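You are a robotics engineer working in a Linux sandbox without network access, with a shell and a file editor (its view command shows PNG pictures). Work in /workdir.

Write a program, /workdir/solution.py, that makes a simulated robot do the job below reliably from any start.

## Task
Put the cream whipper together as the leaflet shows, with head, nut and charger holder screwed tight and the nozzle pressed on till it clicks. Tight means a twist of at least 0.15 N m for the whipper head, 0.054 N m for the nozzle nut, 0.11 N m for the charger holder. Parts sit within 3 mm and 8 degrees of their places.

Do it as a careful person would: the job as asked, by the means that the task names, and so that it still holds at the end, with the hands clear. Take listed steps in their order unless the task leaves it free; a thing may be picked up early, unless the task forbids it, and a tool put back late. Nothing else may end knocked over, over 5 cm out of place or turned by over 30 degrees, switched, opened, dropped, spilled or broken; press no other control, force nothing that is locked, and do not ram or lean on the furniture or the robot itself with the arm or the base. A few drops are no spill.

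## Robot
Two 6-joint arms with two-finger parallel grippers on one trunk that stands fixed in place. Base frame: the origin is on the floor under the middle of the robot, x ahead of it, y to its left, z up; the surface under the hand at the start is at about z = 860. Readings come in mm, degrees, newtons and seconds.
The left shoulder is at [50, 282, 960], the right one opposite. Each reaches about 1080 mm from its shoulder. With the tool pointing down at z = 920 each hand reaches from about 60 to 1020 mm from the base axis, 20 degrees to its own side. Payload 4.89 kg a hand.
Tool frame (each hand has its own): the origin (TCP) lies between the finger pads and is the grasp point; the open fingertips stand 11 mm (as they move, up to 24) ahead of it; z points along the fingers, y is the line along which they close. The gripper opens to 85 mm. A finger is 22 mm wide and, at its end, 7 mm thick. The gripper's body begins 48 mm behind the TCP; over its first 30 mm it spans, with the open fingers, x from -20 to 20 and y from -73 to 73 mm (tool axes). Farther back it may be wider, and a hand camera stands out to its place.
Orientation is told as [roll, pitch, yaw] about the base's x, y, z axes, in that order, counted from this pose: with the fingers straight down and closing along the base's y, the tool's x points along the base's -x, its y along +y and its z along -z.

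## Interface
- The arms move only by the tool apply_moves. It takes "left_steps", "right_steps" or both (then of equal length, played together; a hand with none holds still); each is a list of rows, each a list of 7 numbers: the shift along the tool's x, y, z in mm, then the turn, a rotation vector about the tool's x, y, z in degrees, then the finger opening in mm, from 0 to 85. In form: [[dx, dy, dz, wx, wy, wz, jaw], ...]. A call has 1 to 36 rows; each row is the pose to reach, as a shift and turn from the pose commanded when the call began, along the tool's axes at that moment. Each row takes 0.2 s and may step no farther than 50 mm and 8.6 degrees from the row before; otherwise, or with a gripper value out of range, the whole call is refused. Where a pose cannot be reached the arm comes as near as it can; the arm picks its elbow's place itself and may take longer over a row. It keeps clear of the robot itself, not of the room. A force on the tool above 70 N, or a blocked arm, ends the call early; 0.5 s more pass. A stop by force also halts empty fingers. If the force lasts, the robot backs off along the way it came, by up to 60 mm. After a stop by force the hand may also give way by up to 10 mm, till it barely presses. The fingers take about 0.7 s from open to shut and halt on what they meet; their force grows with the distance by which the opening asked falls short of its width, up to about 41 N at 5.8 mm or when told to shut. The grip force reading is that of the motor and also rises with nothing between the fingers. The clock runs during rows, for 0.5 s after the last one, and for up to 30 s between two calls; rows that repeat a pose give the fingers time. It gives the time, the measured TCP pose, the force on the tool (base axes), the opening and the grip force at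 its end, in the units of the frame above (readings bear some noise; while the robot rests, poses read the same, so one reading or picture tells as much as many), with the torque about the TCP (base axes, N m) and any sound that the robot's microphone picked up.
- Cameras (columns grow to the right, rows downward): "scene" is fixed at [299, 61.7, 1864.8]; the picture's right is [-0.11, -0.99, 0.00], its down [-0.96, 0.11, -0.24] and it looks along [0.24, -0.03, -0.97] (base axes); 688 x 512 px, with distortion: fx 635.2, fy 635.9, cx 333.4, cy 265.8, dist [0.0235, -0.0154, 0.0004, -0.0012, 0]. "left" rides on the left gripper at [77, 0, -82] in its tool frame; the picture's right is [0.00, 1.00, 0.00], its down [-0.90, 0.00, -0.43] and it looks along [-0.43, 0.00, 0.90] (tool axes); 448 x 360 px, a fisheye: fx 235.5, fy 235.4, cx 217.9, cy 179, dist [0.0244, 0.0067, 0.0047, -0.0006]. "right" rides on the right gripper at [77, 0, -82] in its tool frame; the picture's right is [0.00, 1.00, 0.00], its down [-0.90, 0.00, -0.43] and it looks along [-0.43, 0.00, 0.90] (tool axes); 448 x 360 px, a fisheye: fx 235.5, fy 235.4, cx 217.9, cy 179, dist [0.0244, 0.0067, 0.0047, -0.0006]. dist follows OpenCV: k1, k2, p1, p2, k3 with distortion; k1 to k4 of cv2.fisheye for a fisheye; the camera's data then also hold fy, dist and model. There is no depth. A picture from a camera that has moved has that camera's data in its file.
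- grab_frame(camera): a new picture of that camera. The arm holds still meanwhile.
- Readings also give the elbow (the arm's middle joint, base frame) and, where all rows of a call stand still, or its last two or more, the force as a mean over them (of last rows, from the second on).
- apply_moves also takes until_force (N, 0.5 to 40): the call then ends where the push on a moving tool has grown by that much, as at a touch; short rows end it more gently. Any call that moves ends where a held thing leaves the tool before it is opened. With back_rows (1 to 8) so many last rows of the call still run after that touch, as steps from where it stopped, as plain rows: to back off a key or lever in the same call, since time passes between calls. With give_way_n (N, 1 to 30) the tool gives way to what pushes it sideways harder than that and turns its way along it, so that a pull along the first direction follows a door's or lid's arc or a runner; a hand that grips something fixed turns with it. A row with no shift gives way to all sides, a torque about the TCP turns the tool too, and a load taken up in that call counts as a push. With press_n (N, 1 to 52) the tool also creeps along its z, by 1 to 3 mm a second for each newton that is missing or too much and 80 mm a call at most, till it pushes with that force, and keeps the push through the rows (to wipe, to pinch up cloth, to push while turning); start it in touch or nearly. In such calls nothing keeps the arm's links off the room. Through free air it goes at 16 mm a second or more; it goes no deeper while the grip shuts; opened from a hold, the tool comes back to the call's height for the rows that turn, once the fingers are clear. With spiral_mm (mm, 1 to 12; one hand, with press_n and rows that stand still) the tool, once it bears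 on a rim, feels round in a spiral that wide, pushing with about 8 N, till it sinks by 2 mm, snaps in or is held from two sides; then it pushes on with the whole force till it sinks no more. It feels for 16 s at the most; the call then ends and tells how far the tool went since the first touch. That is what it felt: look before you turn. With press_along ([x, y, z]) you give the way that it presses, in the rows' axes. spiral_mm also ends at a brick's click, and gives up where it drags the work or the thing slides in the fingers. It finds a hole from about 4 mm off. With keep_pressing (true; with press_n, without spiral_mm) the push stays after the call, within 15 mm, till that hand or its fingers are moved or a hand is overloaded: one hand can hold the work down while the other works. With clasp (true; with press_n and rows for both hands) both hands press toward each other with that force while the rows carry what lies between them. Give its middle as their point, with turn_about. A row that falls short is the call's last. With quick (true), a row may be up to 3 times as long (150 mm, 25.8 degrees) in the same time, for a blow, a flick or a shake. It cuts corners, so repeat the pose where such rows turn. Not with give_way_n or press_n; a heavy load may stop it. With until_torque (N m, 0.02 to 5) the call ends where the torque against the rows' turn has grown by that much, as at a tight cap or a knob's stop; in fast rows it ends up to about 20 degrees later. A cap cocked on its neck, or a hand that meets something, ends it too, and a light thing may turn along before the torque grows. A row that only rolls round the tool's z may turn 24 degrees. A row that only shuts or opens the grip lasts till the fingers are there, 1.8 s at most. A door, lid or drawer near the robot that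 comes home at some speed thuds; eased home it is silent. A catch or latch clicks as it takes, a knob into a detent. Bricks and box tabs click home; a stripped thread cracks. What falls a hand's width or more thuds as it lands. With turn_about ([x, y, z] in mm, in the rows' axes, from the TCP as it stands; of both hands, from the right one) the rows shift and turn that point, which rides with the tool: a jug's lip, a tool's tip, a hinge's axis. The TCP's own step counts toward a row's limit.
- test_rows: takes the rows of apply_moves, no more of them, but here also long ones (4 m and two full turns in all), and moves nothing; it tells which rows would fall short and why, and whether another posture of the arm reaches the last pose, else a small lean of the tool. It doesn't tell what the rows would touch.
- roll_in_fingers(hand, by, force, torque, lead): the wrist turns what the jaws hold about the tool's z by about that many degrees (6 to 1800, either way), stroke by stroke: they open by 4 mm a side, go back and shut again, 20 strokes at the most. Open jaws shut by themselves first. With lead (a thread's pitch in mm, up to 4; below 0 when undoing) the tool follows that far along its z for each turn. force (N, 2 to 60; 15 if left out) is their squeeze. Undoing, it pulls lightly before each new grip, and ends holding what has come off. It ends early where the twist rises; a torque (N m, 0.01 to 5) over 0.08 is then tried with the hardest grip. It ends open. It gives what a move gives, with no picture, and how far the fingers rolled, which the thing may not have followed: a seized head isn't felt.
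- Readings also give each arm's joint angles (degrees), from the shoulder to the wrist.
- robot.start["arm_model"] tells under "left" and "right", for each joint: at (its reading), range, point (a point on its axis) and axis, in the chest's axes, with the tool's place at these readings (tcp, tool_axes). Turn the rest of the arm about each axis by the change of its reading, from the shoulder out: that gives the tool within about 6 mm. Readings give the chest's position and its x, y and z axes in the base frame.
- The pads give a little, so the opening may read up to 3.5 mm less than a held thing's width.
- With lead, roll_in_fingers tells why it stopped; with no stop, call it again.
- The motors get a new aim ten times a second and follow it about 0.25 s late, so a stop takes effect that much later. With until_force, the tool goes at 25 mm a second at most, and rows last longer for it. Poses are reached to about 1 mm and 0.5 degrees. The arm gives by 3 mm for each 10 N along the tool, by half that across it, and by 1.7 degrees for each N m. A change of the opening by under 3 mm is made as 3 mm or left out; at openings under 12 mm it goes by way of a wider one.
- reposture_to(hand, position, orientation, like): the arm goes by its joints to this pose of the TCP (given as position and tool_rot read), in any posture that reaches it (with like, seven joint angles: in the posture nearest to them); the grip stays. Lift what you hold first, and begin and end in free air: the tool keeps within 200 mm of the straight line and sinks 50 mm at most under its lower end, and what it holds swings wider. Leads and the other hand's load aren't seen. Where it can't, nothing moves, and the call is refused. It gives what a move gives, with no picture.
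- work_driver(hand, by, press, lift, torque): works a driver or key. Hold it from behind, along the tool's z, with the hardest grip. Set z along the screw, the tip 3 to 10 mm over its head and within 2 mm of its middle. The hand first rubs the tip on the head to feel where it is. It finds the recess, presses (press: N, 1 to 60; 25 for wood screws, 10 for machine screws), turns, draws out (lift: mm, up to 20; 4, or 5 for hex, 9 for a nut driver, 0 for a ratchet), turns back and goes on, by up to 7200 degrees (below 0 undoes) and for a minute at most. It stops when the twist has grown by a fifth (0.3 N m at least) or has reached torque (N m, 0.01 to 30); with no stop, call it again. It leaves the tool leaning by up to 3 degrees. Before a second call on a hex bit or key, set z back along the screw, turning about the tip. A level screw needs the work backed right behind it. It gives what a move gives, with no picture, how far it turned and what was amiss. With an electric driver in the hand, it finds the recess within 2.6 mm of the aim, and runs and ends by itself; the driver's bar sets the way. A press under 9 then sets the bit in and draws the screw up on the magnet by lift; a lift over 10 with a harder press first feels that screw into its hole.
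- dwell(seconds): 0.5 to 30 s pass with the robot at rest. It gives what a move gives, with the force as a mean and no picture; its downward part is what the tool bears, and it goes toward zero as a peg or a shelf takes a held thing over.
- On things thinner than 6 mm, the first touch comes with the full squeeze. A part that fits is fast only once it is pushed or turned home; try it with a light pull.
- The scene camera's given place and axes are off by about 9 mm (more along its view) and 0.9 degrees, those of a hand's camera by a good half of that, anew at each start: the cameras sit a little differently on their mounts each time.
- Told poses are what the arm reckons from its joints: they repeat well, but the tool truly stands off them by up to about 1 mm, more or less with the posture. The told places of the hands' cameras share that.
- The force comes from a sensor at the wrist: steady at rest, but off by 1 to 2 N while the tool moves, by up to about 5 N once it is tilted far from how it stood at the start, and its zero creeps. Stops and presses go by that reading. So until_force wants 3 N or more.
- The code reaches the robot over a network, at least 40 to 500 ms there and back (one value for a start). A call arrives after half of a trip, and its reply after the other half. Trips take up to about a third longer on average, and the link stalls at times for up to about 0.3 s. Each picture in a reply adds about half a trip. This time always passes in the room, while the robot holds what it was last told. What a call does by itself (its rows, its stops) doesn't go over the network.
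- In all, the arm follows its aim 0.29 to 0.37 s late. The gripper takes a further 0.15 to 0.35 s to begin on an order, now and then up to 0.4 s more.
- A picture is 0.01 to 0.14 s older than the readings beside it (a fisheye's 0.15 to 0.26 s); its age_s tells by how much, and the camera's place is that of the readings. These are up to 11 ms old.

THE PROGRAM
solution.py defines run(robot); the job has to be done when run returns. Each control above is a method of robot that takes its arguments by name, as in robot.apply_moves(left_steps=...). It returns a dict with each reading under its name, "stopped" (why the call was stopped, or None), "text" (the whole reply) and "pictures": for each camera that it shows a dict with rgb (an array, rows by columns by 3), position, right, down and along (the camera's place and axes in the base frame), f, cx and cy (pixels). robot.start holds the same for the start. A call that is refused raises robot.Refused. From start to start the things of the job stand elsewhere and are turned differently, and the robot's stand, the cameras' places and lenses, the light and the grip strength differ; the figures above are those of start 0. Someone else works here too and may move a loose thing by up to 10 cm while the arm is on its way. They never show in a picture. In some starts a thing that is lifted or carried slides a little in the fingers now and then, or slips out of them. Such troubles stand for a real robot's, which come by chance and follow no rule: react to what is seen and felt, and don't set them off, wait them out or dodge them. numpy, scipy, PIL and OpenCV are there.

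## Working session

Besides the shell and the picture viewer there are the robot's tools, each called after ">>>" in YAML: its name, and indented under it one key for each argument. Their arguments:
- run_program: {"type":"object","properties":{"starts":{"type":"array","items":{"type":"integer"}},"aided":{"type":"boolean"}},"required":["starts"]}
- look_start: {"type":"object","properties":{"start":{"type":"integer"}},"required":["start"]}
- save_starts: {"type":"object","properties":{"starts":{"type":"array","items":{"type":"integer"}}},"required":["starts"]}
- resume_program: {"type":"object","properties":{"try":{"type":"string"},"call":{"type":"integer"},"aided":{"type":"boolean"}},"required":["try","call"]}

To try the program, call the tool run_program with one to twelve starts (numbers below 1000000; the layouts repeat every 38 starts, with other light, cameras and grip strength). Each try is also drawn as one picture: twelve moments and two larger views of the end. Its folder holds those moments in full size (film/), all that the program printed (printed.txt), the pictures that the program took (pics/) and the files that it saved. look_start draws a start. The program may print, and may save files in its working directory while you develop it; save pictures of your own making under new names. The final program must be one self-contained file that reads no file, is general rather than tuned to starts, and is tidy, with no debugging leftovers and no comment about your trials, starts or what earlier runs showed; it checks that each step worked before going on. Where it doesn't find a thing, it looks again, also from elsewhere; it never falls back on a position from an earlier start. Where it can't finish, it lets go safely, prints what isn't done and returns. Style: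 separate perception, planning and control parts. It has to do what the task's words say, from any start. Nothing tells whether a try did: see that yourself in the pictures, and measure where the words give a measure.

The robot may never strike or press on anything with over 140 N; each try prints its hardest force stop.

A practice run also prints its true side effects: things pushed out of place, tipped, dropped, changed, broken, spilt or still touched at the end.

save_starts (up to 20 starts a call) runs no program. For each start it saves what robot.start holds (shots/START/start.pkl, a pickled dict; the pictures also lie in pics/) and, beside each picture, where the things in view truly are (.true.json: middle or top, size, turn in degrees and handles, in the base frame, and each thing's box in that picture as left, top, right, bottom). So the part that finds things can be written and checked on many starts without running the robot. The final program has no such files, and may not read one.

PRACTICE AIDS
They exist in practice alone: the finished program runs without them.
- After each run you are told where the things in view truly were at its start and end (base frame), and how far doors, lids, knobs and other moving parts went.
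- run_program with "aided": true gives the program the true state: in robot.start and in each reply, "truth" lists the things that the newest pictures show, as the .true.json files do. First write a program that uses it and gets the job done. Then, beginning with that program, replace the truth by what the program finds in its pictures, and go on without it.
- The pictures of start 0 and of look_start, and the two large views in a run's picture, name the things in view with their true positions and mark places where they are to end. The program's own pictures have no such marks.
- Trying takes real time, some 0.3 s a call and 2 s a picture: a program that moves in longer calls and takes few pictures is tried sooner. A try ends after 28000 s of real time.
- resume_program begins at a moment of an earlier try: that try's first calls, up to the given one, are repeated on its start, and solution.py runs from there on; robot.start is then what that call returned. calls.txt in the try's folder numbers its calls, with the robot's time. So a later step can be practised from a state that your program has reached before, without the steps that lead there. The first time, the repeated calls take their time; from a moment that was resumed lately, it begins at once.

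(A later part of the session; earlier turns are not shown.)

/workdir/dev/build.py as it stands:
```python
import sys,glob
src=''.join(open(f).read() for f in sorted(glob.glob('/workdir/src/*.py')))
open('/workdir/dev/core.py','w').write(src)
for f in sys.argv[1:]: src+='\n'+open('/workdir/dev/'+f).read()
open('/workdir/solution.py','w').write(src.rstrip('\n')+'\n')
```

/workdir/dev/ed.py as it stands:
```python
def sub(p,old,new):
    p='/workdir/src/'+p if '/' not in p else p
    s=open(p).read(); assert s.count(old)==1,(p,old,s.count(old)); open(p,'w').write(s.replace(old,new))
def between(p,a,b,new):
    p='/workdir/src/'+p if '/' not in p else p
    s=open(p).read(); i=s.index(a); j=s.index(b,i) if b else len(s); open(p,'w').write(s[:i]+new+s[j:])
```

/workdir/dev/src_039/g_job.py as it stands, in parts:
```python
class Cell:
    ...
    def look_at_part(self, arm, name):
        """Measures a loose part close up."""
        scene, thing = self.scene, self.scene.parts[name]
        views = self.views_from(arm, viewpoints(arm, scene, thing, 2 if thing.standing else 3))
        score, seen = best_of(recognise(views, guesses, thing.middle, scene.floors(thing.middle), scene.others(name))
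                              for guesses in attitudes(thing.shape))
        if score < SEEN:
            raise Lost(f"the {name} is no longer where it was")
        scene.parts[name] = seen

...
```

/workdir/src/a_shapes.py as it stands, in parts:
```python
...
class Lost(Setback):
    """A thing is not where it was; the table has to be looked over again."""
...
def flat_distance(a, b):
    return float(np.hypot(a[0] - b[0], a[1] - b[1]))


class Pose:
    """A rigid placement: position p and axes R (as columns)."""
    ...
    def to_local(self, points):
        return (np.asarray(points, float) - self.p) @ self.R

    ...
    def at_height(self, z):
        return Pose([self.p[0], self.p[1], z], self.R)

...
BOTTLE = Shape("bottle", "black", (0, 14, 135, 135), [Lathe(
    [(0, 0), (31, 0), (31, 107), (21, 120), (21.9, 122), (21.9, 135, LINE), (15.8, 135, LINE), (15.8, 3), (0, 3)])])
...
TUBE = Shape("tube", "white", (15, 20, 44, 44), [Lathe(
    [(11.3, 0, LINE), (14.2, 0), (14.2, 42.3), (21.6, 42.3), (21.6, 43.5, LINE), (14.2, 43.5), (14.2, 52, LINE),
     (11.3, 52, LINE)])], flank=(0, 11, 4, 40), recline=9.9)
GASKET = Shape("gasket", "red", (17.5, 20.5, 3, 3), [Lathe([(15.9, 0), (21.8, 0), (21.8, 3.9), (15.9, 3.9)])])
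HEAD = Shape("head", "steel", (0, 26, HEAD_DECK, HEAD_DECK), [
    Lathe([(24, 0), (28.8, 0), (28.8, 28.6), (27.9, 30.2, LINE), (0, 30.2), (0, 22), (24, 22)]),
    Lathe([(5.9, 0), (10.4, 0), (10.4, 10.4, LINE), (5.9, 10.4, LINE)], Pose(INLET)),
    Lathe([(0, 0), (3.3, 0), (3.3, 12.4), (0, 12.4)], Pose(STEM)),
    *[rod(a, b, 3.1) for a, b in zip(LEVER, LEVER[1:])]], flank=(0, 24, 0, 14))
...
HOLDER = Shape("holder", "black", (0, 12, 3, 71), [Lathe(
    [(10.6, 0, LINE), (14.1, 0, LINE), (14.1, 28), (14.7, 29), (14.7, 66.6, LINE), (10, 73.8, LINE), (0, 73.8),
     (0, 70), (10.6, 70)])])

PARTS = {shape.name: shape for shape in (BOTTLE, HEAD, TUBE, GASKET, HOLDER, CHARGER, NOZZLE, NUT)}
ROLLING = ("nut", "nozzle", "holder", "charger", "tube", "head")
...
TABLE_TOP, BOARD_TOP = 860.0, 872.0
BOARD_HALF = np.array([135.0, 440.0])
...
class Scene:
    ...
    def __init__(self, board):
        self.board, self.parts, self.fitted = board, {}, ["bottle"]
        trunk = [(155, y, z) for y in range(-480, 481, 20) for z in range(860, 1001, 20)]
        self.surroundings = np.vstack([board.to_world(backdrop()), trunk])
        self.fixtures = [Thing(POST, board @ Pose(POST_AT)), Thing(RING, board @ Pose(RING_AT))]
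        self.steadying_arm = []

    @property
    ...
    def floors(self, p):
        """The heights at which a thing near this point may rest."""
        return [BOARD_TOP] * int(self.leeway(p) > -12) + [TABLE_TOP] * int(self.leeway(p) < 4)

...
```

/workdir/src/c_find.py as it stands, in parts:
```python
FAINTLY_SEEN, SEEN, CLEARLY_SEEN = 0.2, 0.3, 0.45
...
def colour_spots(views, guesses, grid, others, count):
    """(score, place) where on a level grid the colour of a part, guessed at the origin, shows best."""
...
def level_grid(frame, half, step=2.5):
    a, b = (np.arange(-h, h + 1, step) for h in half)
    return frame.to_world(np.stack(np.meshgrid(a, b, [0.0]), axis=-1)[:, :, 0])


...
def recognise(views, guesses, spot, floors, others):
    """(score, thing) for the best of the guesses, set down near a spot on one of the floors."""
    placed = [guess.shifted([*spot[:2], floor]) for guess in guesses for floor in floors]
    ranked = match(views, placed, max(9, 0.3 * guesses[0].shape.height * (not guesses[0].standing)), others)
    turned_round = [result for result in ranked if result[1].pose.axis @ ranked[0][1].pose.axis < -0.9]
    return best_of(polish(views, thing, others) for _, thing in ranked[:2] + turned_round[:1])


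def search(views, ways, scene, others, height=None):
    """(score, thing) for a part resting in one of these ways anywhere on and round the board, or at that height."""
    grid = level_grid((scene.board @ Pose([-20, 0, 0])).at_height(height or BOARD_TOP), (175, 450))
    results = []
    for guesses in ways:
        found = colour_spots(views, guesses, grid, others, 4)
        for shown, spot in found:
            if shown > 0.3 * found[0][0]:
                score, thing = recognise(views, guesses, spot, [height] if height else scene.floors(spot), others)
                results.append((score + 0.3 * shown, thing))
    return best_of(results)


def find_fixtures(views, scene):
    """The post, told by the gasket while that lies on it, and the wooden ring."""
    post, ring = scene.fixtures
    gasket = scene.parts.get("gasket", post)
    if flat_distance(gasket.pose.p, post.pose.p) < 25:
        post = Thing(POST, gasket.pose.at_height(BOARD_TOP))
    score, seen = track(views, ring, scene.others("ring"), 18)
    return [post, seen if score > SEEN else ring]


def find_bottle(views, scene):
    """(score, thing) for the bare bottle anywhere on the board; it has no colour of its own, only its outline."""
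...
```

```bash
cd /workdir && python3 - <<'EOF'
exec(open('dev/ed.py').read())
sub('a_shapes.py','(BOTTLE, HEAD, TUBE, GASKET, HOLDER,','(BOTTLE, GASKET, TUBE, HEAD, HOLDER,')
sub('a_shapes.py','        self.steadying_arm = []\n','        self.steadying_arm, self.false_leads = [], []\n')
between('c_find.py','def search(','def find_fixtures','''def search(views, ways, scene, others, height=None):
    """(score, thing) for a part resting in one of these ways anywhere on and round the board, or at that height.

    The leaflet's drawings are left out, and places where a close look has found nothing rank lower.
    """
    grid = level_grid((scene.board @ Pose([-20, 0, 0])).at_height(height or BOARD_TOP), (175, 450))
    results = []
    for guesses in ways:
        found = [(shown, spot) for shown, spot in colour_spots(views, guesses, grid, others, 12)
                 if scene.board.to_local(spot)[0] < BOARD_HALF[0] + 12][:4]
        for shown, spot in found:
            if shown > 0.3 * found[0][0]:
                score, thing = recognise(views, guesses, spot, [height] if height else scene.floors(spot), others)
                results.append((score + 0.3 * shown, thing))

    def rank(result):
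        score, thing = result
        return score - 0.1 * sum(lead.shape is thing.shape and flat_distance(lead.middle, thing.middle) < 20
                                 for lead in scene.false_leads)

    return max(results, key=rank, default=(0.0, None))


''')
sub('g_job.py','''        if score < SEEN:
            raise Lost(f"the {name} is no longer''','''        if score < SEEN:
            scene.false_leads.append(thing)
            raise Lost(f"the {name} is no longer''')
EOF
python3 dev/build.py dbg.py log.py; python3 dev/check.py; PAT='03[89]*' python3 dev/bench.py s tube,head,nut,nozzle,holder,charger /tmp/p0.py
```

```text
checked 2111 lines
s charger 52 true [0.58 0.7  0.84 0.89] false [0.26 0.36 0.38] wrong 0 133:180=0.67/0.36 133:29=0.72/0.33 117:183=0.86/0.36 119:54=0.90/0.38 119:29=0.90/0.37
s head 30 true [0.5  0.58 0.71 0.76] false [0.32 0.4  0.44] wrong 0 116:29=0.50/0.37 127:29=0.55/0.35 126:30=0.62/0.37 117:29=0.68/0.40 88:29=0.62/0.33
s holder 53 true [0.45 0.56 0.69 0.77] false [0.27 0.36 0.4 ] wrong 0 117:183=0.45/0.29 117:29=0.50/0.33 116:29=0.56/0.35 119:444=0.55/0.33 153:29=0.68/0.40
s nozzle 49 true [0.59 0.66 0.68 0.77] false [0.4  0.55 0.6 ] wrong 0 124:29=0.67/0.51 152:29=0.78/0.57 114:29=0.71/0.49 88:147=0.79/0.56 118:32=0.84/0.60
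s nut 45 true [0.39 0.47 0.5  0.6 ] false [0.32 0.42 0.47] wrong 0 127:371=0.39/0.33 127:212=0.48/0.34 124:29=0.62/0.47 127:188=0.49/0.34 127:276=0.47/0.32
s tube 27 true [0.66 0.7  0.79 0.83] false [0.42 0.48 0.52] wrong 0 122:29=0.66/0.52 129:54=0.67/0.37 133:29=0.80/0.49 115:29=0.77/0.44 120:29=0.75/0.42
390s
```

```bash
cd /workdir && cat src/f_arm.py; cat src/e_plan.py
```

```text
# ======================================================================================
# Control
# ======================================================================================

class Link:
    """The robot and its newest readings."""

    def __init__(self, robot):
        self.robot, self.readings = robot, dict(robot.start)

    def call(self, control, **arguments):
        try:
            reply = getattr(self.robot, control)(**arguments)
        except self.robot.Refused as refusal:
            raise Setback(f"{control} was refused: {refusal}") from refusal
        self.readings.update(reply)
        return reply


class Arm:
    """Moves, grips and takes pictures with one arm."""

    MAX_ROWS = 36
    GIVE = 0.48

    def __init__(self, link, name):
        self.link, self.name, self.side = link, name, 1 if name == "left" else -1
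        chest = Pose(link.readings["chest position"], np.transpose(link.readings["chest axes"]))
        self.kinematics = Kinematics(link.readings["arm_model"][name], chest)
        self.jaw, self.aim = 85.0, self.pose
        self.mount, self.load, self.twin = np.zeros(6), None, parked_twin(self)
        self.missed_grasps = []

    def reading(self, what):
        return np.array(self.link.readings[f"{self.name}_{what}"], float)

    @property
    def pose(self):
        return Pose(self.reading("position"),
                    Rotation.from_euler("xyz", self.reading("tool_rot"), degrees=True).as_matrix() @ TOOL_DOWN)

    @property
    def angles(self):
        return self.reading("joint angles")[Kinematics.JOINTS]

    @property
    def opening(self):
        return float(self.reading("grip_width"))

    @property
    def twist(self):
        return float(self.reading("ft_torque")[2])

    def reaches(self, pose):
        return self.kinematics.solve(pose) is not None

    def stroke(self, angles):
        """How far the wrist can still turn clockwise from these joint angles."""
        return 169.0 + self.side * angles[5]

    def follow(self, poses, rest=1, **options):
        """Plays tool poses as rows; returns why they were stopped, or None."""
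        count = self.MAX_ROWS - rest
        for first in range(0, len(poses), count):
            batch, base = poses[first:first + count], self.aim.inverse()
            rows = [[*map(float, step.p), *map(float, turn_vector(step.R)), self.jaw]
                    for step in (base @ pose for pose in batch + batch[-1:] * rest)]
            stopped = self.link.call("apply_moves", **{f"{self.name}_steps": rows}, **options)["stopped"]
            self.aim = self.pose if stopped else batch[-1]
            self.check_load(stopped)
            if stopped:
                return stopped
        return None

    def check_load(self, stopped):
        """Raises a setback if the jaws have lost what they held."""
        if self.load is None:
            return
        if self.opening < grip_on(self.load).width - 7:
            name, self.load = self.load.shape.name, None
            raise Setback(f"the {name} has slipped out")
        if stopped and "left the tool" in stopped:
            self.follow([self.aim], rest=3)

    def move(self, *goals, stride=45.0, twist=8.0):
        """Goes through free air, straight from goal to goal."""
        poses, start, angles = [], self.aim, self.angles
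        for goal in goals:
            leg = self.kinematics.path(start, angles, goal, stride, twist)
            if leg is None:
                raise Blocked(f"the {self.name} arm can't reach there")
            poses, start, angles = poses + leg, goal, self.kinematics.solve(goal)
        stopped = self.follow(poses)
        for _ in range(3):
            miss = goals[-1].inverse() @ self.pose
            off, askew = np.linalg.norm(miss.p), np.linalg.norm(turn_vector(miss.R))
            if not stopped and off < 1.3 and askew < 0.8:
                self.aim = self.aim @ Pose(0.3 * miss.p, turn(0.3 * turn_vector(miss.R)))
                break
            self.aim = self.pose
            if stopped or off > 10 or askew > 5:
                raise Blocked(f"the {self.name} arm was held up")
            stopped = self.follow([goals[-1]])

    def rolled(self, angle, pace):
        """Poses that roll the tool clockwise about its own axis."""
        count = max(1, int(np.ceil(abs(angle) / pace)))
        return [self.aim.spun(angle * k / count) for k in range(1, count + 1)]

    def roll_toward(self, goal):
        angle = self.stroke(self.angles) - self.stroke(self.kinematics.solve(goal))
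        if self.follow(self.rolled(angle, 23)):
            raise Blocked(f"the {self.name} wrist was held up")

    def set_jaw(self, opening):
        self.jaw = float(np.clip(opening, 0, 85))
        self.follow([self.aim], rest=0)
        return self.opening

    def feel(self, start, step, force=3.0, pace=1.2):
        """Creeps from a pose by a step in the base frame; True if it ended at a touch."""
        count = max(1, int(np.ceil(np.linalg.norm(step) / pace)))
        return bool(self.follow([start.shifted(step * k / count) for k in range(1, count + 1)], until_force=force))

    def press(self, poses, force, **options):
        """Plays rows while pushing along the tool; the push stays until the hand is eased."""
        stopped = self.follow(poses, press_n=force, **options)
        if not stopped:
            self.aim = self.aim.at_height(self.pose.p[2] - self.GIVE * self.reading("ft_force")[2])
        return stopped

    def ease(self):
        self.follow([self.aim.at_height(self.pose.p[2])])

    def view(self):
        picture = self.link.call("grab_frame", camera=self.name)["pictures"][self.name]
        return View(picture, self.mount, self.pose, self.opening)


CAMERA_AT = np.array([77.0, 0.0, -82.0])
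LINK_RADIUS, CEILING, CARRY_GAP = 62.0, 1270.0, 30.0
PICK_LEAN, LEANS = 30.0, (0, 20, -20, -35, -50)
LAST_STROKE, FULL_STROKE = 50.0, 360.0
LYING_STATIONS = {"tube": (3, 12), "head": (3,), "nut": (1.5, -2), "nozzle": (1.5, 5, -4, 14),
                  "charger": (24, 32, 40), "holder": (20, 32, 42, 4)}

# A way to take a part; a transfer also has the tool pose in which the part is set down again.
Plan = namedtuple("Plan", "merit arm grasp release", defaults=[None])


def hand_boxes(opening):
    """Lowest and highest corners, in the tool's frame, of boxes round the gripper and its camera."""
    half, tip, wide = opening / 2, fingertip(opening), 63 + 0.14 * opening
    finger = [[(-11, half, tip - 38), (11, half + 7.5, tip)], [(-14, half, tip - 45), (14, half + 19, tip - 28)]]
    knuckle = [[(-21, half / 2, -50), (21, min(73, half + 42), tip - 45)]]
    body = [[(-22, -wide, -95), (22, wide, -49)], [(-40, -22, -160), (40, 22, -76)],
            [(-31, -35, -160), (31, 35, -76)], [CAMERA_AT - (55, 24, 45), CAMERA_AT + (25, 24, 22)]]
    boxes = [np.multiply(pair, [1, side, 1]) for pair in (finger, knuckle) for side in (1, -1)] + [body]
    return np.sort(np.concatenate(boxes), axis=1)


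def corners_of(boxes):
    return np.array([corner for box in boxes for corner in itertools.product(*box.T)])


def spine(arm, angles):
    """Points along the middle of the arm, from the elbow to the gripper."""
    tool, joints, _ = arm.kinematics.forward(angles)
    chain = [joints[2], joints[3], joints[4], joints[5] - tool.axis * 100, joints[5] - tool.axis * 30]
    return np.vstack([np.linspace(a, b, int(np.linalg.norm(b - a) / 50) + 2) for a, b in zip(chain, chain[1:])])


def parking(arm):
    return tool_pose([330, arm.side * 450, 1200])


def parked_twin(arm):
    """Points along the other arm, which is this one's mirror image, as it stands parked."""
    angles = arm.kinematics.solve(parking(arm))
    tool, joints, _ = arm.kinematics.forward(angles)
    ends = [np.linspace(joints[1], joints[2], 9), np.linspace(joints[5], tool.p, 4)]
    return np.vstack([spine(arm, angles), *ends]) * [1, -1, 1]


def arm_skin(arm, tool, opening):
    """Points on the arm and its hand in a tool pose."""
    hand = [list(itertools.product(*(np.linspace(low, high, int((high - low) / 10) + 2) for low, high in box.T)))
            for box in hand_boxes(opening)]
    ball = LINK_RADIUS * unit(list(itertools.product((-1, -0.3, 0.3, 1), repeat=3)))
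    return np.vstack([tool.to_world(np.vstack(hand)), *(spine(arm, arm.kinematics.solve(tool))[:, None] + ball)])


def clearance(arm, tool, opening, obstacles, load=None):
    """The least gap between the arm, with what it holds, and the obstacles; very low if out of reach."""
    angles = arm.kinematics.solve(tool)
    if angles is None:
        return -1000.0
    boxes = hand_boxes(opening)
    gaps = [tool.to_world(corners_of(boxes[4:]))[:, 2].min() - BOARD_TOP]
    if load is not None:
        boxes = np.concatenate([boxes, [[load.skin.min(axis=0), load.skin.max(axis=0)]]])
    near = tool.to_local(obstacles)
    near = near[(np.abs(near - [0, 0, -40]) < 170).all(axis=1)]
    if len(near):
        gaps.append(np.maximum(boxes[:, None, 0] - near, near - boxes[:, None, 1]).max(axis=2).min())
    links = spine(arm, angles)
    gaps += [cdist(links, obstacles[::3]).min() - LINK_RADIUS, links[:, 2].min() - LINK_RADIUS - BOARD_TOP,
             cdist(links, arm.twin).min() - 3.1 * LINK_RADIUS]
    return float(min(gaps))


def way_up(tool):
    """The steepest direction in which the open fingers slide off a part."""
    closing = tool.R[:, 1]
    return unit(Z - closing * closing[2])


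def access(arm, tool, opening, obstacles, enough=12.0):
    """The least gap in a tool pose and on the way up from it, as far as it matters."""
    room = enough
    for rise in (0, 25, 55, 90):
        room = min(room, clearance(arm, tool.shifted(way_up(tool) * rise), opening, obstacles))
        if room < -8:
            break
    return room


def ease_of(arm, tool, wound=False):
    """A small bonus for poses on the arm's own side, with the wrist mid-range or wound back for screwing."""
    angles = arm.kinematics.solve(tool)
    if angles is None:
        return 0.0
    return arm.side * tool.p[1] / 150 - ((arm.stroke(angles) - (320 if wound else 169)) / 150) ** 2


def headroom(arm, scene, opening):
    """The nearest tool pose straight above in which the jaws can go to an opening without meeting anything."""
    obstacles, widths = scene.obstacles(), np.linspace(arm.opening, opening, 5)
    poses = (arm.aim.shifted(way_up(arm.aim) * rise) for rise in range(0, 121, 12))
    return next((pose for pose in poses if all(clearance(arm, pose, w, obstacles) > 5 for w in widths)), arm.aim)


def find_way(arm, scene, start, goal, opening, load, ceiling=CEILING):
    """Waypoints to a goal: up, across over or round everything in the way, and down; None if there are none.

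    A held part is rather taken round a thing than high over it.
    """
    obstacles, far = scene.obstacles(load and load.shape.name), flat_distance(start.p, goal.p) > 110
    above, room = (17, 3) if not far else (85, 20) if load is None else (17, 10)
    hanging = np.vstack([corners_of(hand_boxes(opening))] + ([] if load is None else [load.skin]))
    sideways = heading(bearing(goal.p - start.p) + 90)

    def raised(pose, z):
        heights = np.arange(max(z, pose.p[2]), pose.p[2] - 1e-6, -10)
        return next((pose.at_height(h) for h in heights if arm.reaches(pose.at_height(h))), pose)

    def clear(pose):
        return (pose.to_world(hanging)[:, 2].min() > BOARD_TOP + above
                and clearance(arm, pose, opening, obstacles, load) > room)

    def leg(first, last):
        angles = arm.kinematics.solve(first)
        return arm.kinematics.path(first, arm.angles if angles is None else angles, last, 25, 15)

    heights = np.arange((min if far else max)(start.p[2], goal.p[2]), ceiling, 12)
    ways = [(z, z, 0, 0) for z in heights]
    ways += [(z + abs(aside) / 5 + (400 if load is None else 40), z, aside, share)
             for z in heights[1::3] for aside in (60, -60, 120, -120) for share in (0.5, 0.2, 0.8)]
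    for _, z, aside, share in sorted(ways):
        up, over = raised(start, z), raised(goal, z)
        path, detour = leg(up, over), []
        if path and aside:
            detour = [path[int(share * len(path))].at_height(z).shifted(sideways * aside)]
            if not arm.reaches(detour[0]) or load and scene.leeway(load.carried_by(detour[0]).middle) < 35:
                continue
            path = leg(up, detour[0]) + leg(detour[0], over)
        if path and all(clear(pose) for pose in path[:-1]):
            return [up] * int(up.p[2] > start.p[2] + 0.5) + detour + [over] * int(over.p[2] > goal.p[2] + 0.5) + [goal]
    return None


def route(arm, scene, goal):
    way = find_way(arm, scene, arm.aim, goal, arm.opening, arm.load)
    if way is None:
        raise Blocked(f"the {arm.name} arm finds no free way")
    return way


def best_transfer(plans, scene, thing):
    """The first of some transfers in which the part can be carried low, else high; or None."""
    def can_carry(plan, ceiling):
        load, (start, goal) = thing.seen_from(plan.grasp), (pose.shifted(Z * 20) for pose in plan[2:])
        return find_way(plan.arm, scene, start, goal, grip_on(load).width, load, ceiling)

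    rounds = zip(itertools.tee(itertools.islice(plans, 8)), (BOARD_TOP + 140, CEILING))
    return next((plan for some, ceiling in rounds for plan in some if can_carry(plan, ceiling)), None)


def plan_ascent(arm, scene, goal):
    """A low tool pose beside the whipper from which the held part is raised to the goal, or None.

    It lies well inside the board, so that a part that slips out has a short fall and stays in reach.
    """
    obstacles, bottle = scene.obstacles(), scene.parts["bottle"].pose.p
    held, there = arm.load.carried_by(arm.aim).middle, arm.load.carried_by(goal)
    spots = [bottle + radius * heading(angle) for radius in (70, 90, 108, 135) for angle in range(0, 360, 20)]
    spots.sort(key=lambda p: flat_distance(p, bottle) + flat_distance(p, held) / 2 + 2 * max(0, 95 - scene.leeway(p)))
    poses = (goal.shifted(spot + Z * height - [*there.middle[:2], there.bottom])
             for spot in spots[:40] for height in (25, 55))
    free = (pose for pose in poses if all(clearance(arm, pose.at_height(z), arm.opening, obstacles, arm.load) > 12
                                          for z in np.linspace(pose.p[2], goal.p[2], 7)))
    return next((pose for pose in itertools.islice(free, 5) if arm.aim.p[2] < pose.p[2] + 70
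                 and find_way(arm, scene, arm.aim, pose, arm.opening, arm.load, pose.p[2] + 70)), None)


def viewpoints(arm, scene, thing, count):
    """Tool poses that show a thing close up from different sides, past whatever the hand holds."""
    obstacles = scene.obstacles()
    if thing.shape.name in scene.fitted:
        others, top = [], max(thing.top, scene.top - 25)
    else:
        others, top = scene.others(thing.shape.name), thing.top
    hang, back = (0, 0) if arm.load is None else (arm.load.top - 12, 45)
    best = (0, [])
< truncated lines 326-333 >
...mbda entry: entry[0]), count):
            rolls = np.array([roll for roll, _ in choice])
            spread = min(np.diff(rolls).min(), 360 - np.ptp(rolls), 118) - np.abs(rolls).max() / 30
            best = max(best, (spread, choice), key=lambda entry: entry[0])
        if best[0] > 80:
            break
    if not best[1]:
        raise Setback(f"the {arm.name} camera gets no view of the {thing.shape.name}")
    choice = sorted(best[1], key=lambda entry: entry[0], reverse=bool(arm.angles[5] > 0))
    return [tool for _, tool in choice]


def standing_grasp(thing, yaw, lean=0.0, height=None):
    """Jaws on a standing part; leaning ones take a low rim by their lower corners."""
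    grip, tool = GRIPS[thing.shape.name], tool_pose([0, 0, 0], yaw, lean)
    corner = 9 * np.sign(lean) if thing.shape in (TUBE, GASKET) else 0
    height = max(grip.height if height is None else height, 0 if corner else 1 + 11 * abs(tool.R[2, 0]))
    return tool.shifted(thing.pose.p + Z * height - tool.to_world([corner, -grip.off_centre, fingertip(grip.width)]))


def lying_grasp(thing, station, lean, roll, facing=-1):
    """Jaws across a lying part, their leading corner that far from its foot, rolled about its axis."""
    axis, grip = thing.pose.axis, GRIPS[thing.shape.name]
    tool = tool_pose([0, 0, 0], bearing(facing * axis), lean + facing * thing.shape.recline)
    tool = tool.turned(axis * roll, np.zeros(3))
    tips = tool.to_world([(x, y * (grip.opening / 2 + 7), fingertip(grip.width)) for x in (-11, 11) for y in (-1, 1)])
    on_axis, up = thing.pose.p + axis * (station - (tips @ axis).min()), np.cross(facing * axis, tool.R[:, 1])
    lowest = max(thing.bottom + 1.3, thing.middle[2] - 9)
    return tool.shifted(on_axis + up * (lowest - on_axis[2] - tips[:, 2].min()) / up[2])


def end_grasp(thing, aside, lean, side):
    """Jaws on both ends of a lying part, that far beside its axis."""
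    yaw, tip = bearing(thing.pose.axis) + 90 * side, fingertip(thing.shape.height)
    tool = tool_pose(thing.middle + heading(yaw) * aside, yaw, lean)
    return tool.at_height(max(thing.bottom + 1.3, thing.middle[2] - 9) + 11 * abs(tool.R[2, 0])) @ Pose(-Z * tip)


def with_lever(thing, obstacles):
    """The obstacles, and what stands out from the part itself."""
    outside = np.hypot(*thing.shape.skin[:, :2].T) > thing.shape.radius + 1
    return np.vstack([obstacles, thing.skin[outside]])


def room_to_grip(arm, grasp, thing, obstacles, enough=12.0):
    """The least gap while the open jaws come down round a part and shut on it; none if they just failed to."""
    if any(np.linalg.norm(missed.p - grasp.p) < 10 and np.linalg.norm(turn_vector(missed.R.T @ grasp.R)) < 18
           for missed in arm.missed_grasps):
        enough = 0.0
    grip = grip_on(thing.seen_from(grasp))
    room = access(arm, grasp, grip.opening, obstacles, enough)
    return room if room < -8 else min(room, clearance(arm, grasp, grip.width, obstacles) + 1)


def plan_pick(arms, scene, thing):
    """The best way to take a standing part such that the same arm can also fit it."""
    name, plans = thing.shape.name, []
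    obstacles = with_lever(thing, scene.obstacles(name))
    above = scene.home(name).shifted(Z * (SEATS[name].entry + CARRY_GAP))
    for arm in arms:
        if not any(arm.reaches(standing_grasp(above, yaw)) for yaw in (0, 90)):
            continue
        for lean in (0, 15, -15, 28, -28) if name == "charger" else (0,):
            for yaw in range(0, 360, 10):
                grasp = standing_grasp(thing, yaw, lean)
                room = room_to_grip(arm, grasp, thing, obstacles)
                ease = ease_of(arm, grasp, name in THREADS) + arm.side * above.pose.p[1] / 150
                plans += [Plan(room + ease - abs(lean) / 5, arm, grasp)] * int(room > 0)
            if any(plan.merit > 8 for plan in plans):
                break
    return max(plans, key=lambda plan: plan.merit, default=None)


def plan_shift(arms, scene, thing):
    """A transfer, with a leaning hand, of a standing part that an upright hand can't get at; or None."""
    obstacles = with_lever(thing, scene.obstacles(thing.shape.name))
    grasps = [(abs(lean) / 15, standing_grasp(thing, yaw, lean)) for lean in LEANS[1:] for yaw in range(0, 360, 12)]
    plan = best_plan(roomy_grasps(arms, thing, grasps, obstacles), thing.shape.name, -2)
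    return best_transfer(set_downs(plan, scene, thing), scene, thing)


def roomy_grasps(arms, thing, grasps, obstacles):
    """Plans for (cost, grasp) pairs; the cheap ones are tried first, till dearer ones can't be better."""
    plans = []
    for cost, grasp in sorted(grasps, key=lambda pair: pair[0]):
        if any(plan.merit > 5.5 - cost / 2 for plan in plans):
            break
        plans += [Plan(room_to_grip(arm, grasp, thing, obstacles, 5) + ease_of(arm, grasp) / 4 - cost / 2, arm, grasp)
                  for arm in arms]
    return plans


def best_plan(plans, name, least=-8):
    plan = max(plans, key=lambda plan: plan.merit, default=None)
    if plan is None or plan.merit < least:
        raise Setback(f"no hand gets at the {name}")
    return plan


def free_spots(scene, name, near):
    """Places on the board with room all round, the handiest first."""
    grid = level_grid(scene.board, (90, 360), 30).reshape(-1, 3)
    room = cdist(grid[:, :2], np.vstack([thing.skin for thing in scene.others(name)])[::3, :2]).min(axis=1)
    from_whipper = np.linalg.norm(grid - scene.parts["bottle"].pose.p, axis=1)
    cost = (np.linalg.norm(grid - near, axis=1) / 2 + np.abs(from_whipper - 190) + 4 * np.maximum(0, 85 - room)
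            + 2 * np.maximum(0, np.abs(scene.board.to_local(grid)[:, 0] + 15) - 45))
    spots = []
    for i in np.argsort(cost):
        if room[i] > max(45, PARTS[name].radius + 25) and all(flat_distance(grid[i], spot) > 50 for spot in spots):
            spots.append(grid[i])
    return spots[:20]


def set_downs(plan, scene, thing):
    """The transfers that stand a part, taken in this way, on a free spot; the handiest first."""
    arm, name, load = plan.arm, thing.shape.name, thing.seen_from(plan.grasp)
    obstacles = scene.obstacles(name)
    for spot in free_spots(scene, name, thing.middle):
        poses = [upright(spot, yaw) @ load.pose.inverse() for yaw in range(0, 360, 15)]
        for pose in sorted(filter(arm.reaches, poses), key=arm.kinematics.slack, reverse=True):
            if (access(arm, pose, GRIPS[name].opening, obstacles) > 8 and arm.kinematics.slack(pose) > 15
                    and arm.reaches(pose.shifted(Z * 150))):
                yield plan._replace(release=pose)
                break


def leaning_grasps(arms, thing, obstacles):
    """The ways to take a lying part from which it can be stood up, the best first."""
    name, plans = thing.shape.name, []
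    for arm, (rank, station), roll in itertools.product(arms, enumerate(LYING_STATIONS[name]), (0, 10, -10)):
        if 0 < station < 35 and not (roll and name == "nut"):
            grasp = lying_grasp(thing, station, PICK_LEAN, roll)
            room = room_to_grip(arm, grasp, thing, obstacles)
            if room > 3:
                plans.append(Plan(room + ease_of(arm, grasp) - rank - abs(roll) / 2, arm, grasp))
    return sorted(plans, key=lambda plan: -plan.merit)


def plan_erect(arms, scene, thing):
    """A way to take a lying part with a leaning hand and stand it up, or None.

    The charger hardly stands on its neck, so it goes straight to its seat instead.
    """
    plans = leaning_grasps(arms, thing, with_lever(thing, scene.obstacles(thing.shape.name)))[:4]
    if thing.shape is CHARGER:
        return next((plan for plan in plans for way in insertions(plan.arm, scene, thing.seen_from(plan.grasp))
                     if way.merit > 4), None)
    transfers = (way for plan in plans for way in itertools.islice(set_downs(plan, scene, thing), 3))
    return best_transfer(transfers, scene, thing)


def relay_grasps(thing):
    """(cost, grasp, the part's pose with its x to what is to be up) for laying a part down elsewhere."""
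    shape = thing.shape
    if thing.upside_down:
        laid = lying(shape, np.zeros(3), 0)
        hold = laid.pose.inverse() @ lying_grasp(laid, shape.height / 2 - 7, PICK_LEAN - shape.recline, 0, facing=1)
        frames = map(thing.pose.spun, range(0, 360, 10))
        return [(0, frame @ hold, frame) for frame in frames
                if frame.to_local(thing.skin)[:, 0].min() > -shape.radius - 0.5]
    across = itertools.product(enumerate(LYING_STATIONS[shape.name]), LEANS, (0, 12, -12), (1, -1))
    grasps = [(rank / 2 + abs(roll) / 2 + abs(lean) / 15, lying_grasp(thing, station, lean, roll, facing))
              for (rank, station), lean, roll, facing in across]
    grasps += [(3 + abs(aside) / 4 + abs(lean) / 15, end_grasp(thing, aside, lean, side))
               for aside, lean, side in itertools.product((0, 4, -4), LEANS[:4], (1, -1)) if shape is not HEAD]
    return [(cost, grasp, along(thing.pose.p, thing.pose.axis)) for cost, grasp in grasps]


def lay_downs(arms, scene, thing):
    """The transfers that lay a badly placed or overturned part down where it can be stood up."""
    name, obstacles, grasps = thing.shape.name, scene.obstacles(thing.shape.name), relay_grasps(thing)
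    plan = best_plan(roomy_grasps(arms, thing, [way[:2] for way in grasps], with_lever(thing, obstacles)), name, -2)
    hold = next(frame.inverse() @ grasp for _, grasp, frame in grasps if grasp is plan.grasp)
    for spot in free_spots(scene, name, thing.middle):
        for azimuth in scene.board.yaw + np.array([0, 45, -45, 90, -90, 135, -135, 180]):
            laid = [lying(thing.shape, spot, azimuth + error) for error in (0, 12, -12)]
            if (room_to_grip(plan.arm, laid[0].pose @ hold, laid[0], obstacles) > 8
                    and all(leaning_grasps(arms, outcome, obstacles) for outcome in laid)):
                yield plan._replace(release=laid[0].pose @ hold)
                break


def at_the_edge(scene):
    """The parts that could roll off the board, the nearest to its edge first; small ones may only seem to stand."""
    leeway = {name: scene.leeway(thing.middle) for name, thing in scene.parts.items()
              if not thing.standing or thing.shape in (NUT, NOZZLE)}
    return [name for name in sorted(leeway, key=leeway.get) if -3 < leeway[name] < 16]


def plan_handling(arms, scene, name):
    """The next thing to do with a loose part so that it ends standing in a hand."""
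    thing = scene.parts[name]
    if thing.standing:
        plan = plan_pick(arms, scene, thing) or plan_shift(arms, scene, thing)
    else:
        plan = None if thing.upside_down else plan_erect(arms, scene, thing)
        plan = plan or best_transfer(lay_downs(arms, scene, thing), scene, thing)
    if plan is None:
        raise Setback(f"there is no room to set the {name} down")
    return plan


def insertions(arm, scene, load):
    """The ways to hold a part on its seat: best with the wrist wound back if it is to be screwed."""
    name = load.shape.name
    obstacles, home, plans = scene.obstacles(name), scene.home(name).pose, []
    for yaw in range(0, 360, 5 if name in THREADS else 15):
        tool = upright(home.p, yaw) @ load.pose.inverse()
        if arm.reaches(tool.shifted(Z * (SEATS[name].entry + CARRY_GAP))) and arm.reaches(tool):
            angles = arm.kinematics.solve(tool)
            if name in THREADS:
                merit = arm.stroke(angles)
            else:
                merit = access(arm, tool, GRIPS[name].opening, obstacles) - abs(angles[5] - arm.angles[5]) / 150
            plans.append(Plan(merit, arm, tool))
    return plans


def plan_insertion(arm, scene):
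    return best_plan(insertions(arm, scene, arm.load), arm.load.shape.name, least=-50).grasp


def plan_regrip(arm, scene, name, wanted=FULL_STROKE, extra=()):
    """A grasp on a part that sits on its seat, with as much of the wanted stroke left as can be."""
    thing, plans = scene.parts[name], []
    obstacles, height = np.vstack([with_lever(thing, scene.obstacles(name)), *extra]), GRIPS[name].height
    if name in THREADS:
        height = max(height, THREADS[name].lowest + scene.home(name).pose.p[2] - thing.pose.p[2])
    for yaw in range(0, 360, 6):
        grasp = standing_grasp(thing, yaw, height=height)
        angles = arm.kinematics.solve(grasp)
        if angles is not None and arm.stroke(angles) > min(wanted, 150):
            swept = [grasp] if wanted > 90 else [grasp.spun(wanted * k / 2) for k in range(3)]
            room = min(clearance(arm, pose.shifted(Z * 4), GRIPS[name].opening, obstacles) for pose in swept)
            plans.append(Plan(min(room, 9) + min(arm.stroke(angles), wanted) / 60 - abs(angles[5]) / 500, arm, grasp))
    return best_plan(plans, name)


def plan_steadying(arms, scene, name):
    """A grasp on the bottle from the side that leaves the other hand room to screw a part, or None."""
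    bottle, plans = scene.parts["bottle"], []
    obstacles, loose = scene.obstacles("bottle"), scene.obstacles(*scene.fitted, name)
    for arm, (lean, height), yaw in itertools.product(arms, ((58, 88), (66, 92), (60, 70)), range(0, 360, 12)):
        grasp = tool_pose(bottle.pose.p + Z * height, yaw, lean) @ Pose(-Z * 7)
        if arm.reaches(grasp):
            before = grasp.shifted(-heading(yaw) * 62)
            room = min(clearance(arm, grasp, 85, obstacles) + 4, access(arm, before, 85, obstacles),
                       clearance(arm, grasp.shifted(-heading(yaw) * 30), 85, obstacles))
            if room > 7:
                spare = min(25, *(clearance(arm, pose, 85, loose) for pose in (grasp, before)))
                slack = min(arm.kinematics.slack(grasp), 40)
                plans.append(Plan(room + spare / 3 + slack / 8 - 3 * arm.side * heading(yaw)[1], arm, grasp, before))
    for plan in sorted(plans, key=lambda plan: -plan.merit)[:30]:
        other, skin = next(arm for arm in arms if arm is not plan.arm), arm_skin(plan.arm, plan.grasp, 62)
        with contextlib.suppress(Setback):
            regrip = plan_regrip(other, scene, name, extra=[skin])
            angles = np.arange(0, other.stroke(other.kinematics.solve(regrip.grasp)), 30)
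            swept = map(regrip.grasp.spun, angles)
            if regrip.merit > 1 and all(access(other, pose, GRIPS[name].opening, skin) > 6 for pose in swept):
                return plan
    return None


def plan_fingering(arm, scene, name, tips, opening, turns=(0,)):
    """Upright tool poses with the fingertips at a point, turned against each other by the given angles."""
    obstacles, plans = scene.obstacles(name, "bottle", "tube"), []
    for yaw in range(0, 360, 15):
        poses = [tool_pose(tips + Z * fingertip(opening), yaw + angle) for angle in turns]
        merit = min(access(arm, pose, opening, obstacles) + ease_of(arm, pose) for pose in poses)
        plans.append(Plan(merit, arm, poses))
    return best_plan(plans, name).grasp
```

```bash
cd /workdir; cp solution.py /tmp/dev_solution.py; python3 dev/build.py; python3 dev/check.py; cat dev/log.py | head -50; head -12 dev/off.py
```

```text
checked 2111 lines

import time as _time, traceback as _tb
_LOG=open('log.txt','w'); _S={'link':None,'T':{},'n':0,'views':[],'cell':None}
def _l(*a):
    c=_S['link'].readings['clock'] if _S['link'] else 0
    print(f"[{_S['n']} {c:.0f}]",*a,file=_LOG,flush=True)
def _th(t):
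    if t is None: return 'None'
    s=f"{t.shape.name} {np.round(t.pose.p,1)} "+(f"yaw{t.pose.yaw:.0f} tilt{np.degrees(np.arccos(min(1,t.pose.axis[2]))):.1f}" if t.standing else f"az{bearing(t.pose.axis):.0f}")
    g=_S['T'].get(NAMES.get(t.shape.name))
    if g:
        c=t.middle+(t.pose.R[:,1]*8 if t.shape is HEAD else 0)
        s+=f" | true d{np.round(c[:2]-g['centre'][:2],1)} z{g['foot_top_z']} tilt{g['tilt']}"
    return s
_call=Link.call
def _c(self,control,**kw):
    _S['link']=self; _S['n']+=1
    r=_call(self,control,**kw)
    for t in r.get('truth') or []:
        if t['name'] in NAMES.values():
            o=_S['T'].get(t['name'])
            if o and np.linalg.norm(np.subtract(o['centre'],t['centre']))>2.5 and not any(a.load is not None and NAMES[a.load.shape.name]==t['name'] for a in _S['cell'].arms): _l('   TRUTH',t['name'],o['centre'],'->',t['centre'],'tilt',t['tilt'])
            _S['T'][t['name']]=t
    extra=[x[:140] for x in r['text'].split('\n') if x.startswith('heard')]
    if control=='apply_moves':
        h='left' if 'left_steps' in kw else 'right'; o={k:v for k,v in kw.items() if not k.endswith('steps')}
        if o or r['stopped'] or extra or len(kw[h+'_steps'])==1: _l('  mv',h[0],len(kw[h+'_steps']),*[f'{k[:9]}={v}' for k,v in o.items()],r[h+'_position'],r[h+'_tool_rot'][2],'F',r[h+'_ft_force'],'Tz',r[h+'_ft_torque'][2],'w',r[h+'_grip_width'],(r['stopped'] or '')[:45],*extra)
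    return r
Link.call=_c
_view=Arm.view
def _v(self):
    v=_view(self); v.n=_S['n']
    _S['views'].append(dict(n=v.n,arm=self.name,tool=(v.tool.p,v.tool.R),opening=self.opening,mount=self.mount,load=self.load and (self.load.shape.name,self.load.pose.p,self.load.pose.R),truth=dict(_S['T']),
        parts={k:(t.pose.p,t.pose.R) for k,t in _S['cell'].scene.parts.items()} if _S['cell'].scene else {},fitted=list(_S['cell'].scene.fitted) if _S['cell'].scene else [],board=_S['cell'].scene and (_S['cell'].scene.board.p,_S['cell'].scene.board.R)))
    return v
Arm.view=_v
_depth=[0]
def _wrap(name,fmt):
    f=globals()[name]
    def g(*a,**k):
        _depth[0]+=1; t0=_time.process_time()
        try: r=f(*a,**k)
        finally: _depth[0]-=1
        if _depth[0]==0: _l(name,fmt(r,*a),f'({_time.process_time()-t0:.1f}s)')
        return r
    globals()[name]=g
_st=lambda r,vs,*a:f"{[v.n for v in vs] if len(vs)<4 else len(vs)} {r[0]:.2f} {_th(r[1])}"
for _n in('search','recognise','track','find_whipper','gauge'): _wrap(_n,_st)
_wrap('calibrate',lambda r,*a:f"{r[0]} {r[2]:.2f} {_th(r[1])}"); _wrap('adjust_mount',lambda r,*a:r); _wrap('find_board',lambda r,*a:r and (r.p,r.yaw))
_ps=lambda p:p and f"{np.round(p.p,1)} yaw{bearing(-p.R[:,0]):.0f} ax{np.round(p.axis,2)}"
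import sys,json,glob,pickle,time; sys.path.insert(0,'/workdir/dev')
exec(open('/workdir/dev/core.py').read()); exec(open('/workdir/dev/dbg.py').read())
CAM=Pose([77,0,-82],np.column_stack([[0,1,0],unit([-.903,0,-.43]),unit([-.43,0,.903])]))
def load(path,mount=np.zeros(6),opening=85):
    d=json.load(open(path.replace('.png','')+'.json')); d['rgb']=cv2.imread(path.replace('.png','')+'.png')[:,:,::-1].copy()
    v=View(d,mount,None,opening); v.tool=v.told@CAM.inverse()
    return v
def dataset(n):
    f=glob.glob(f'/workdir/runs/*_start{n}/data.pkl'); return pickle.load(open(sorted(f)[-1],'rb'))
def asview(d,mount=np.zeros(6)):
    return View(d['pic'],mount,Pose(*d['tool']) if d['tool'] else None,d['opening'])
def startviews(n):
```

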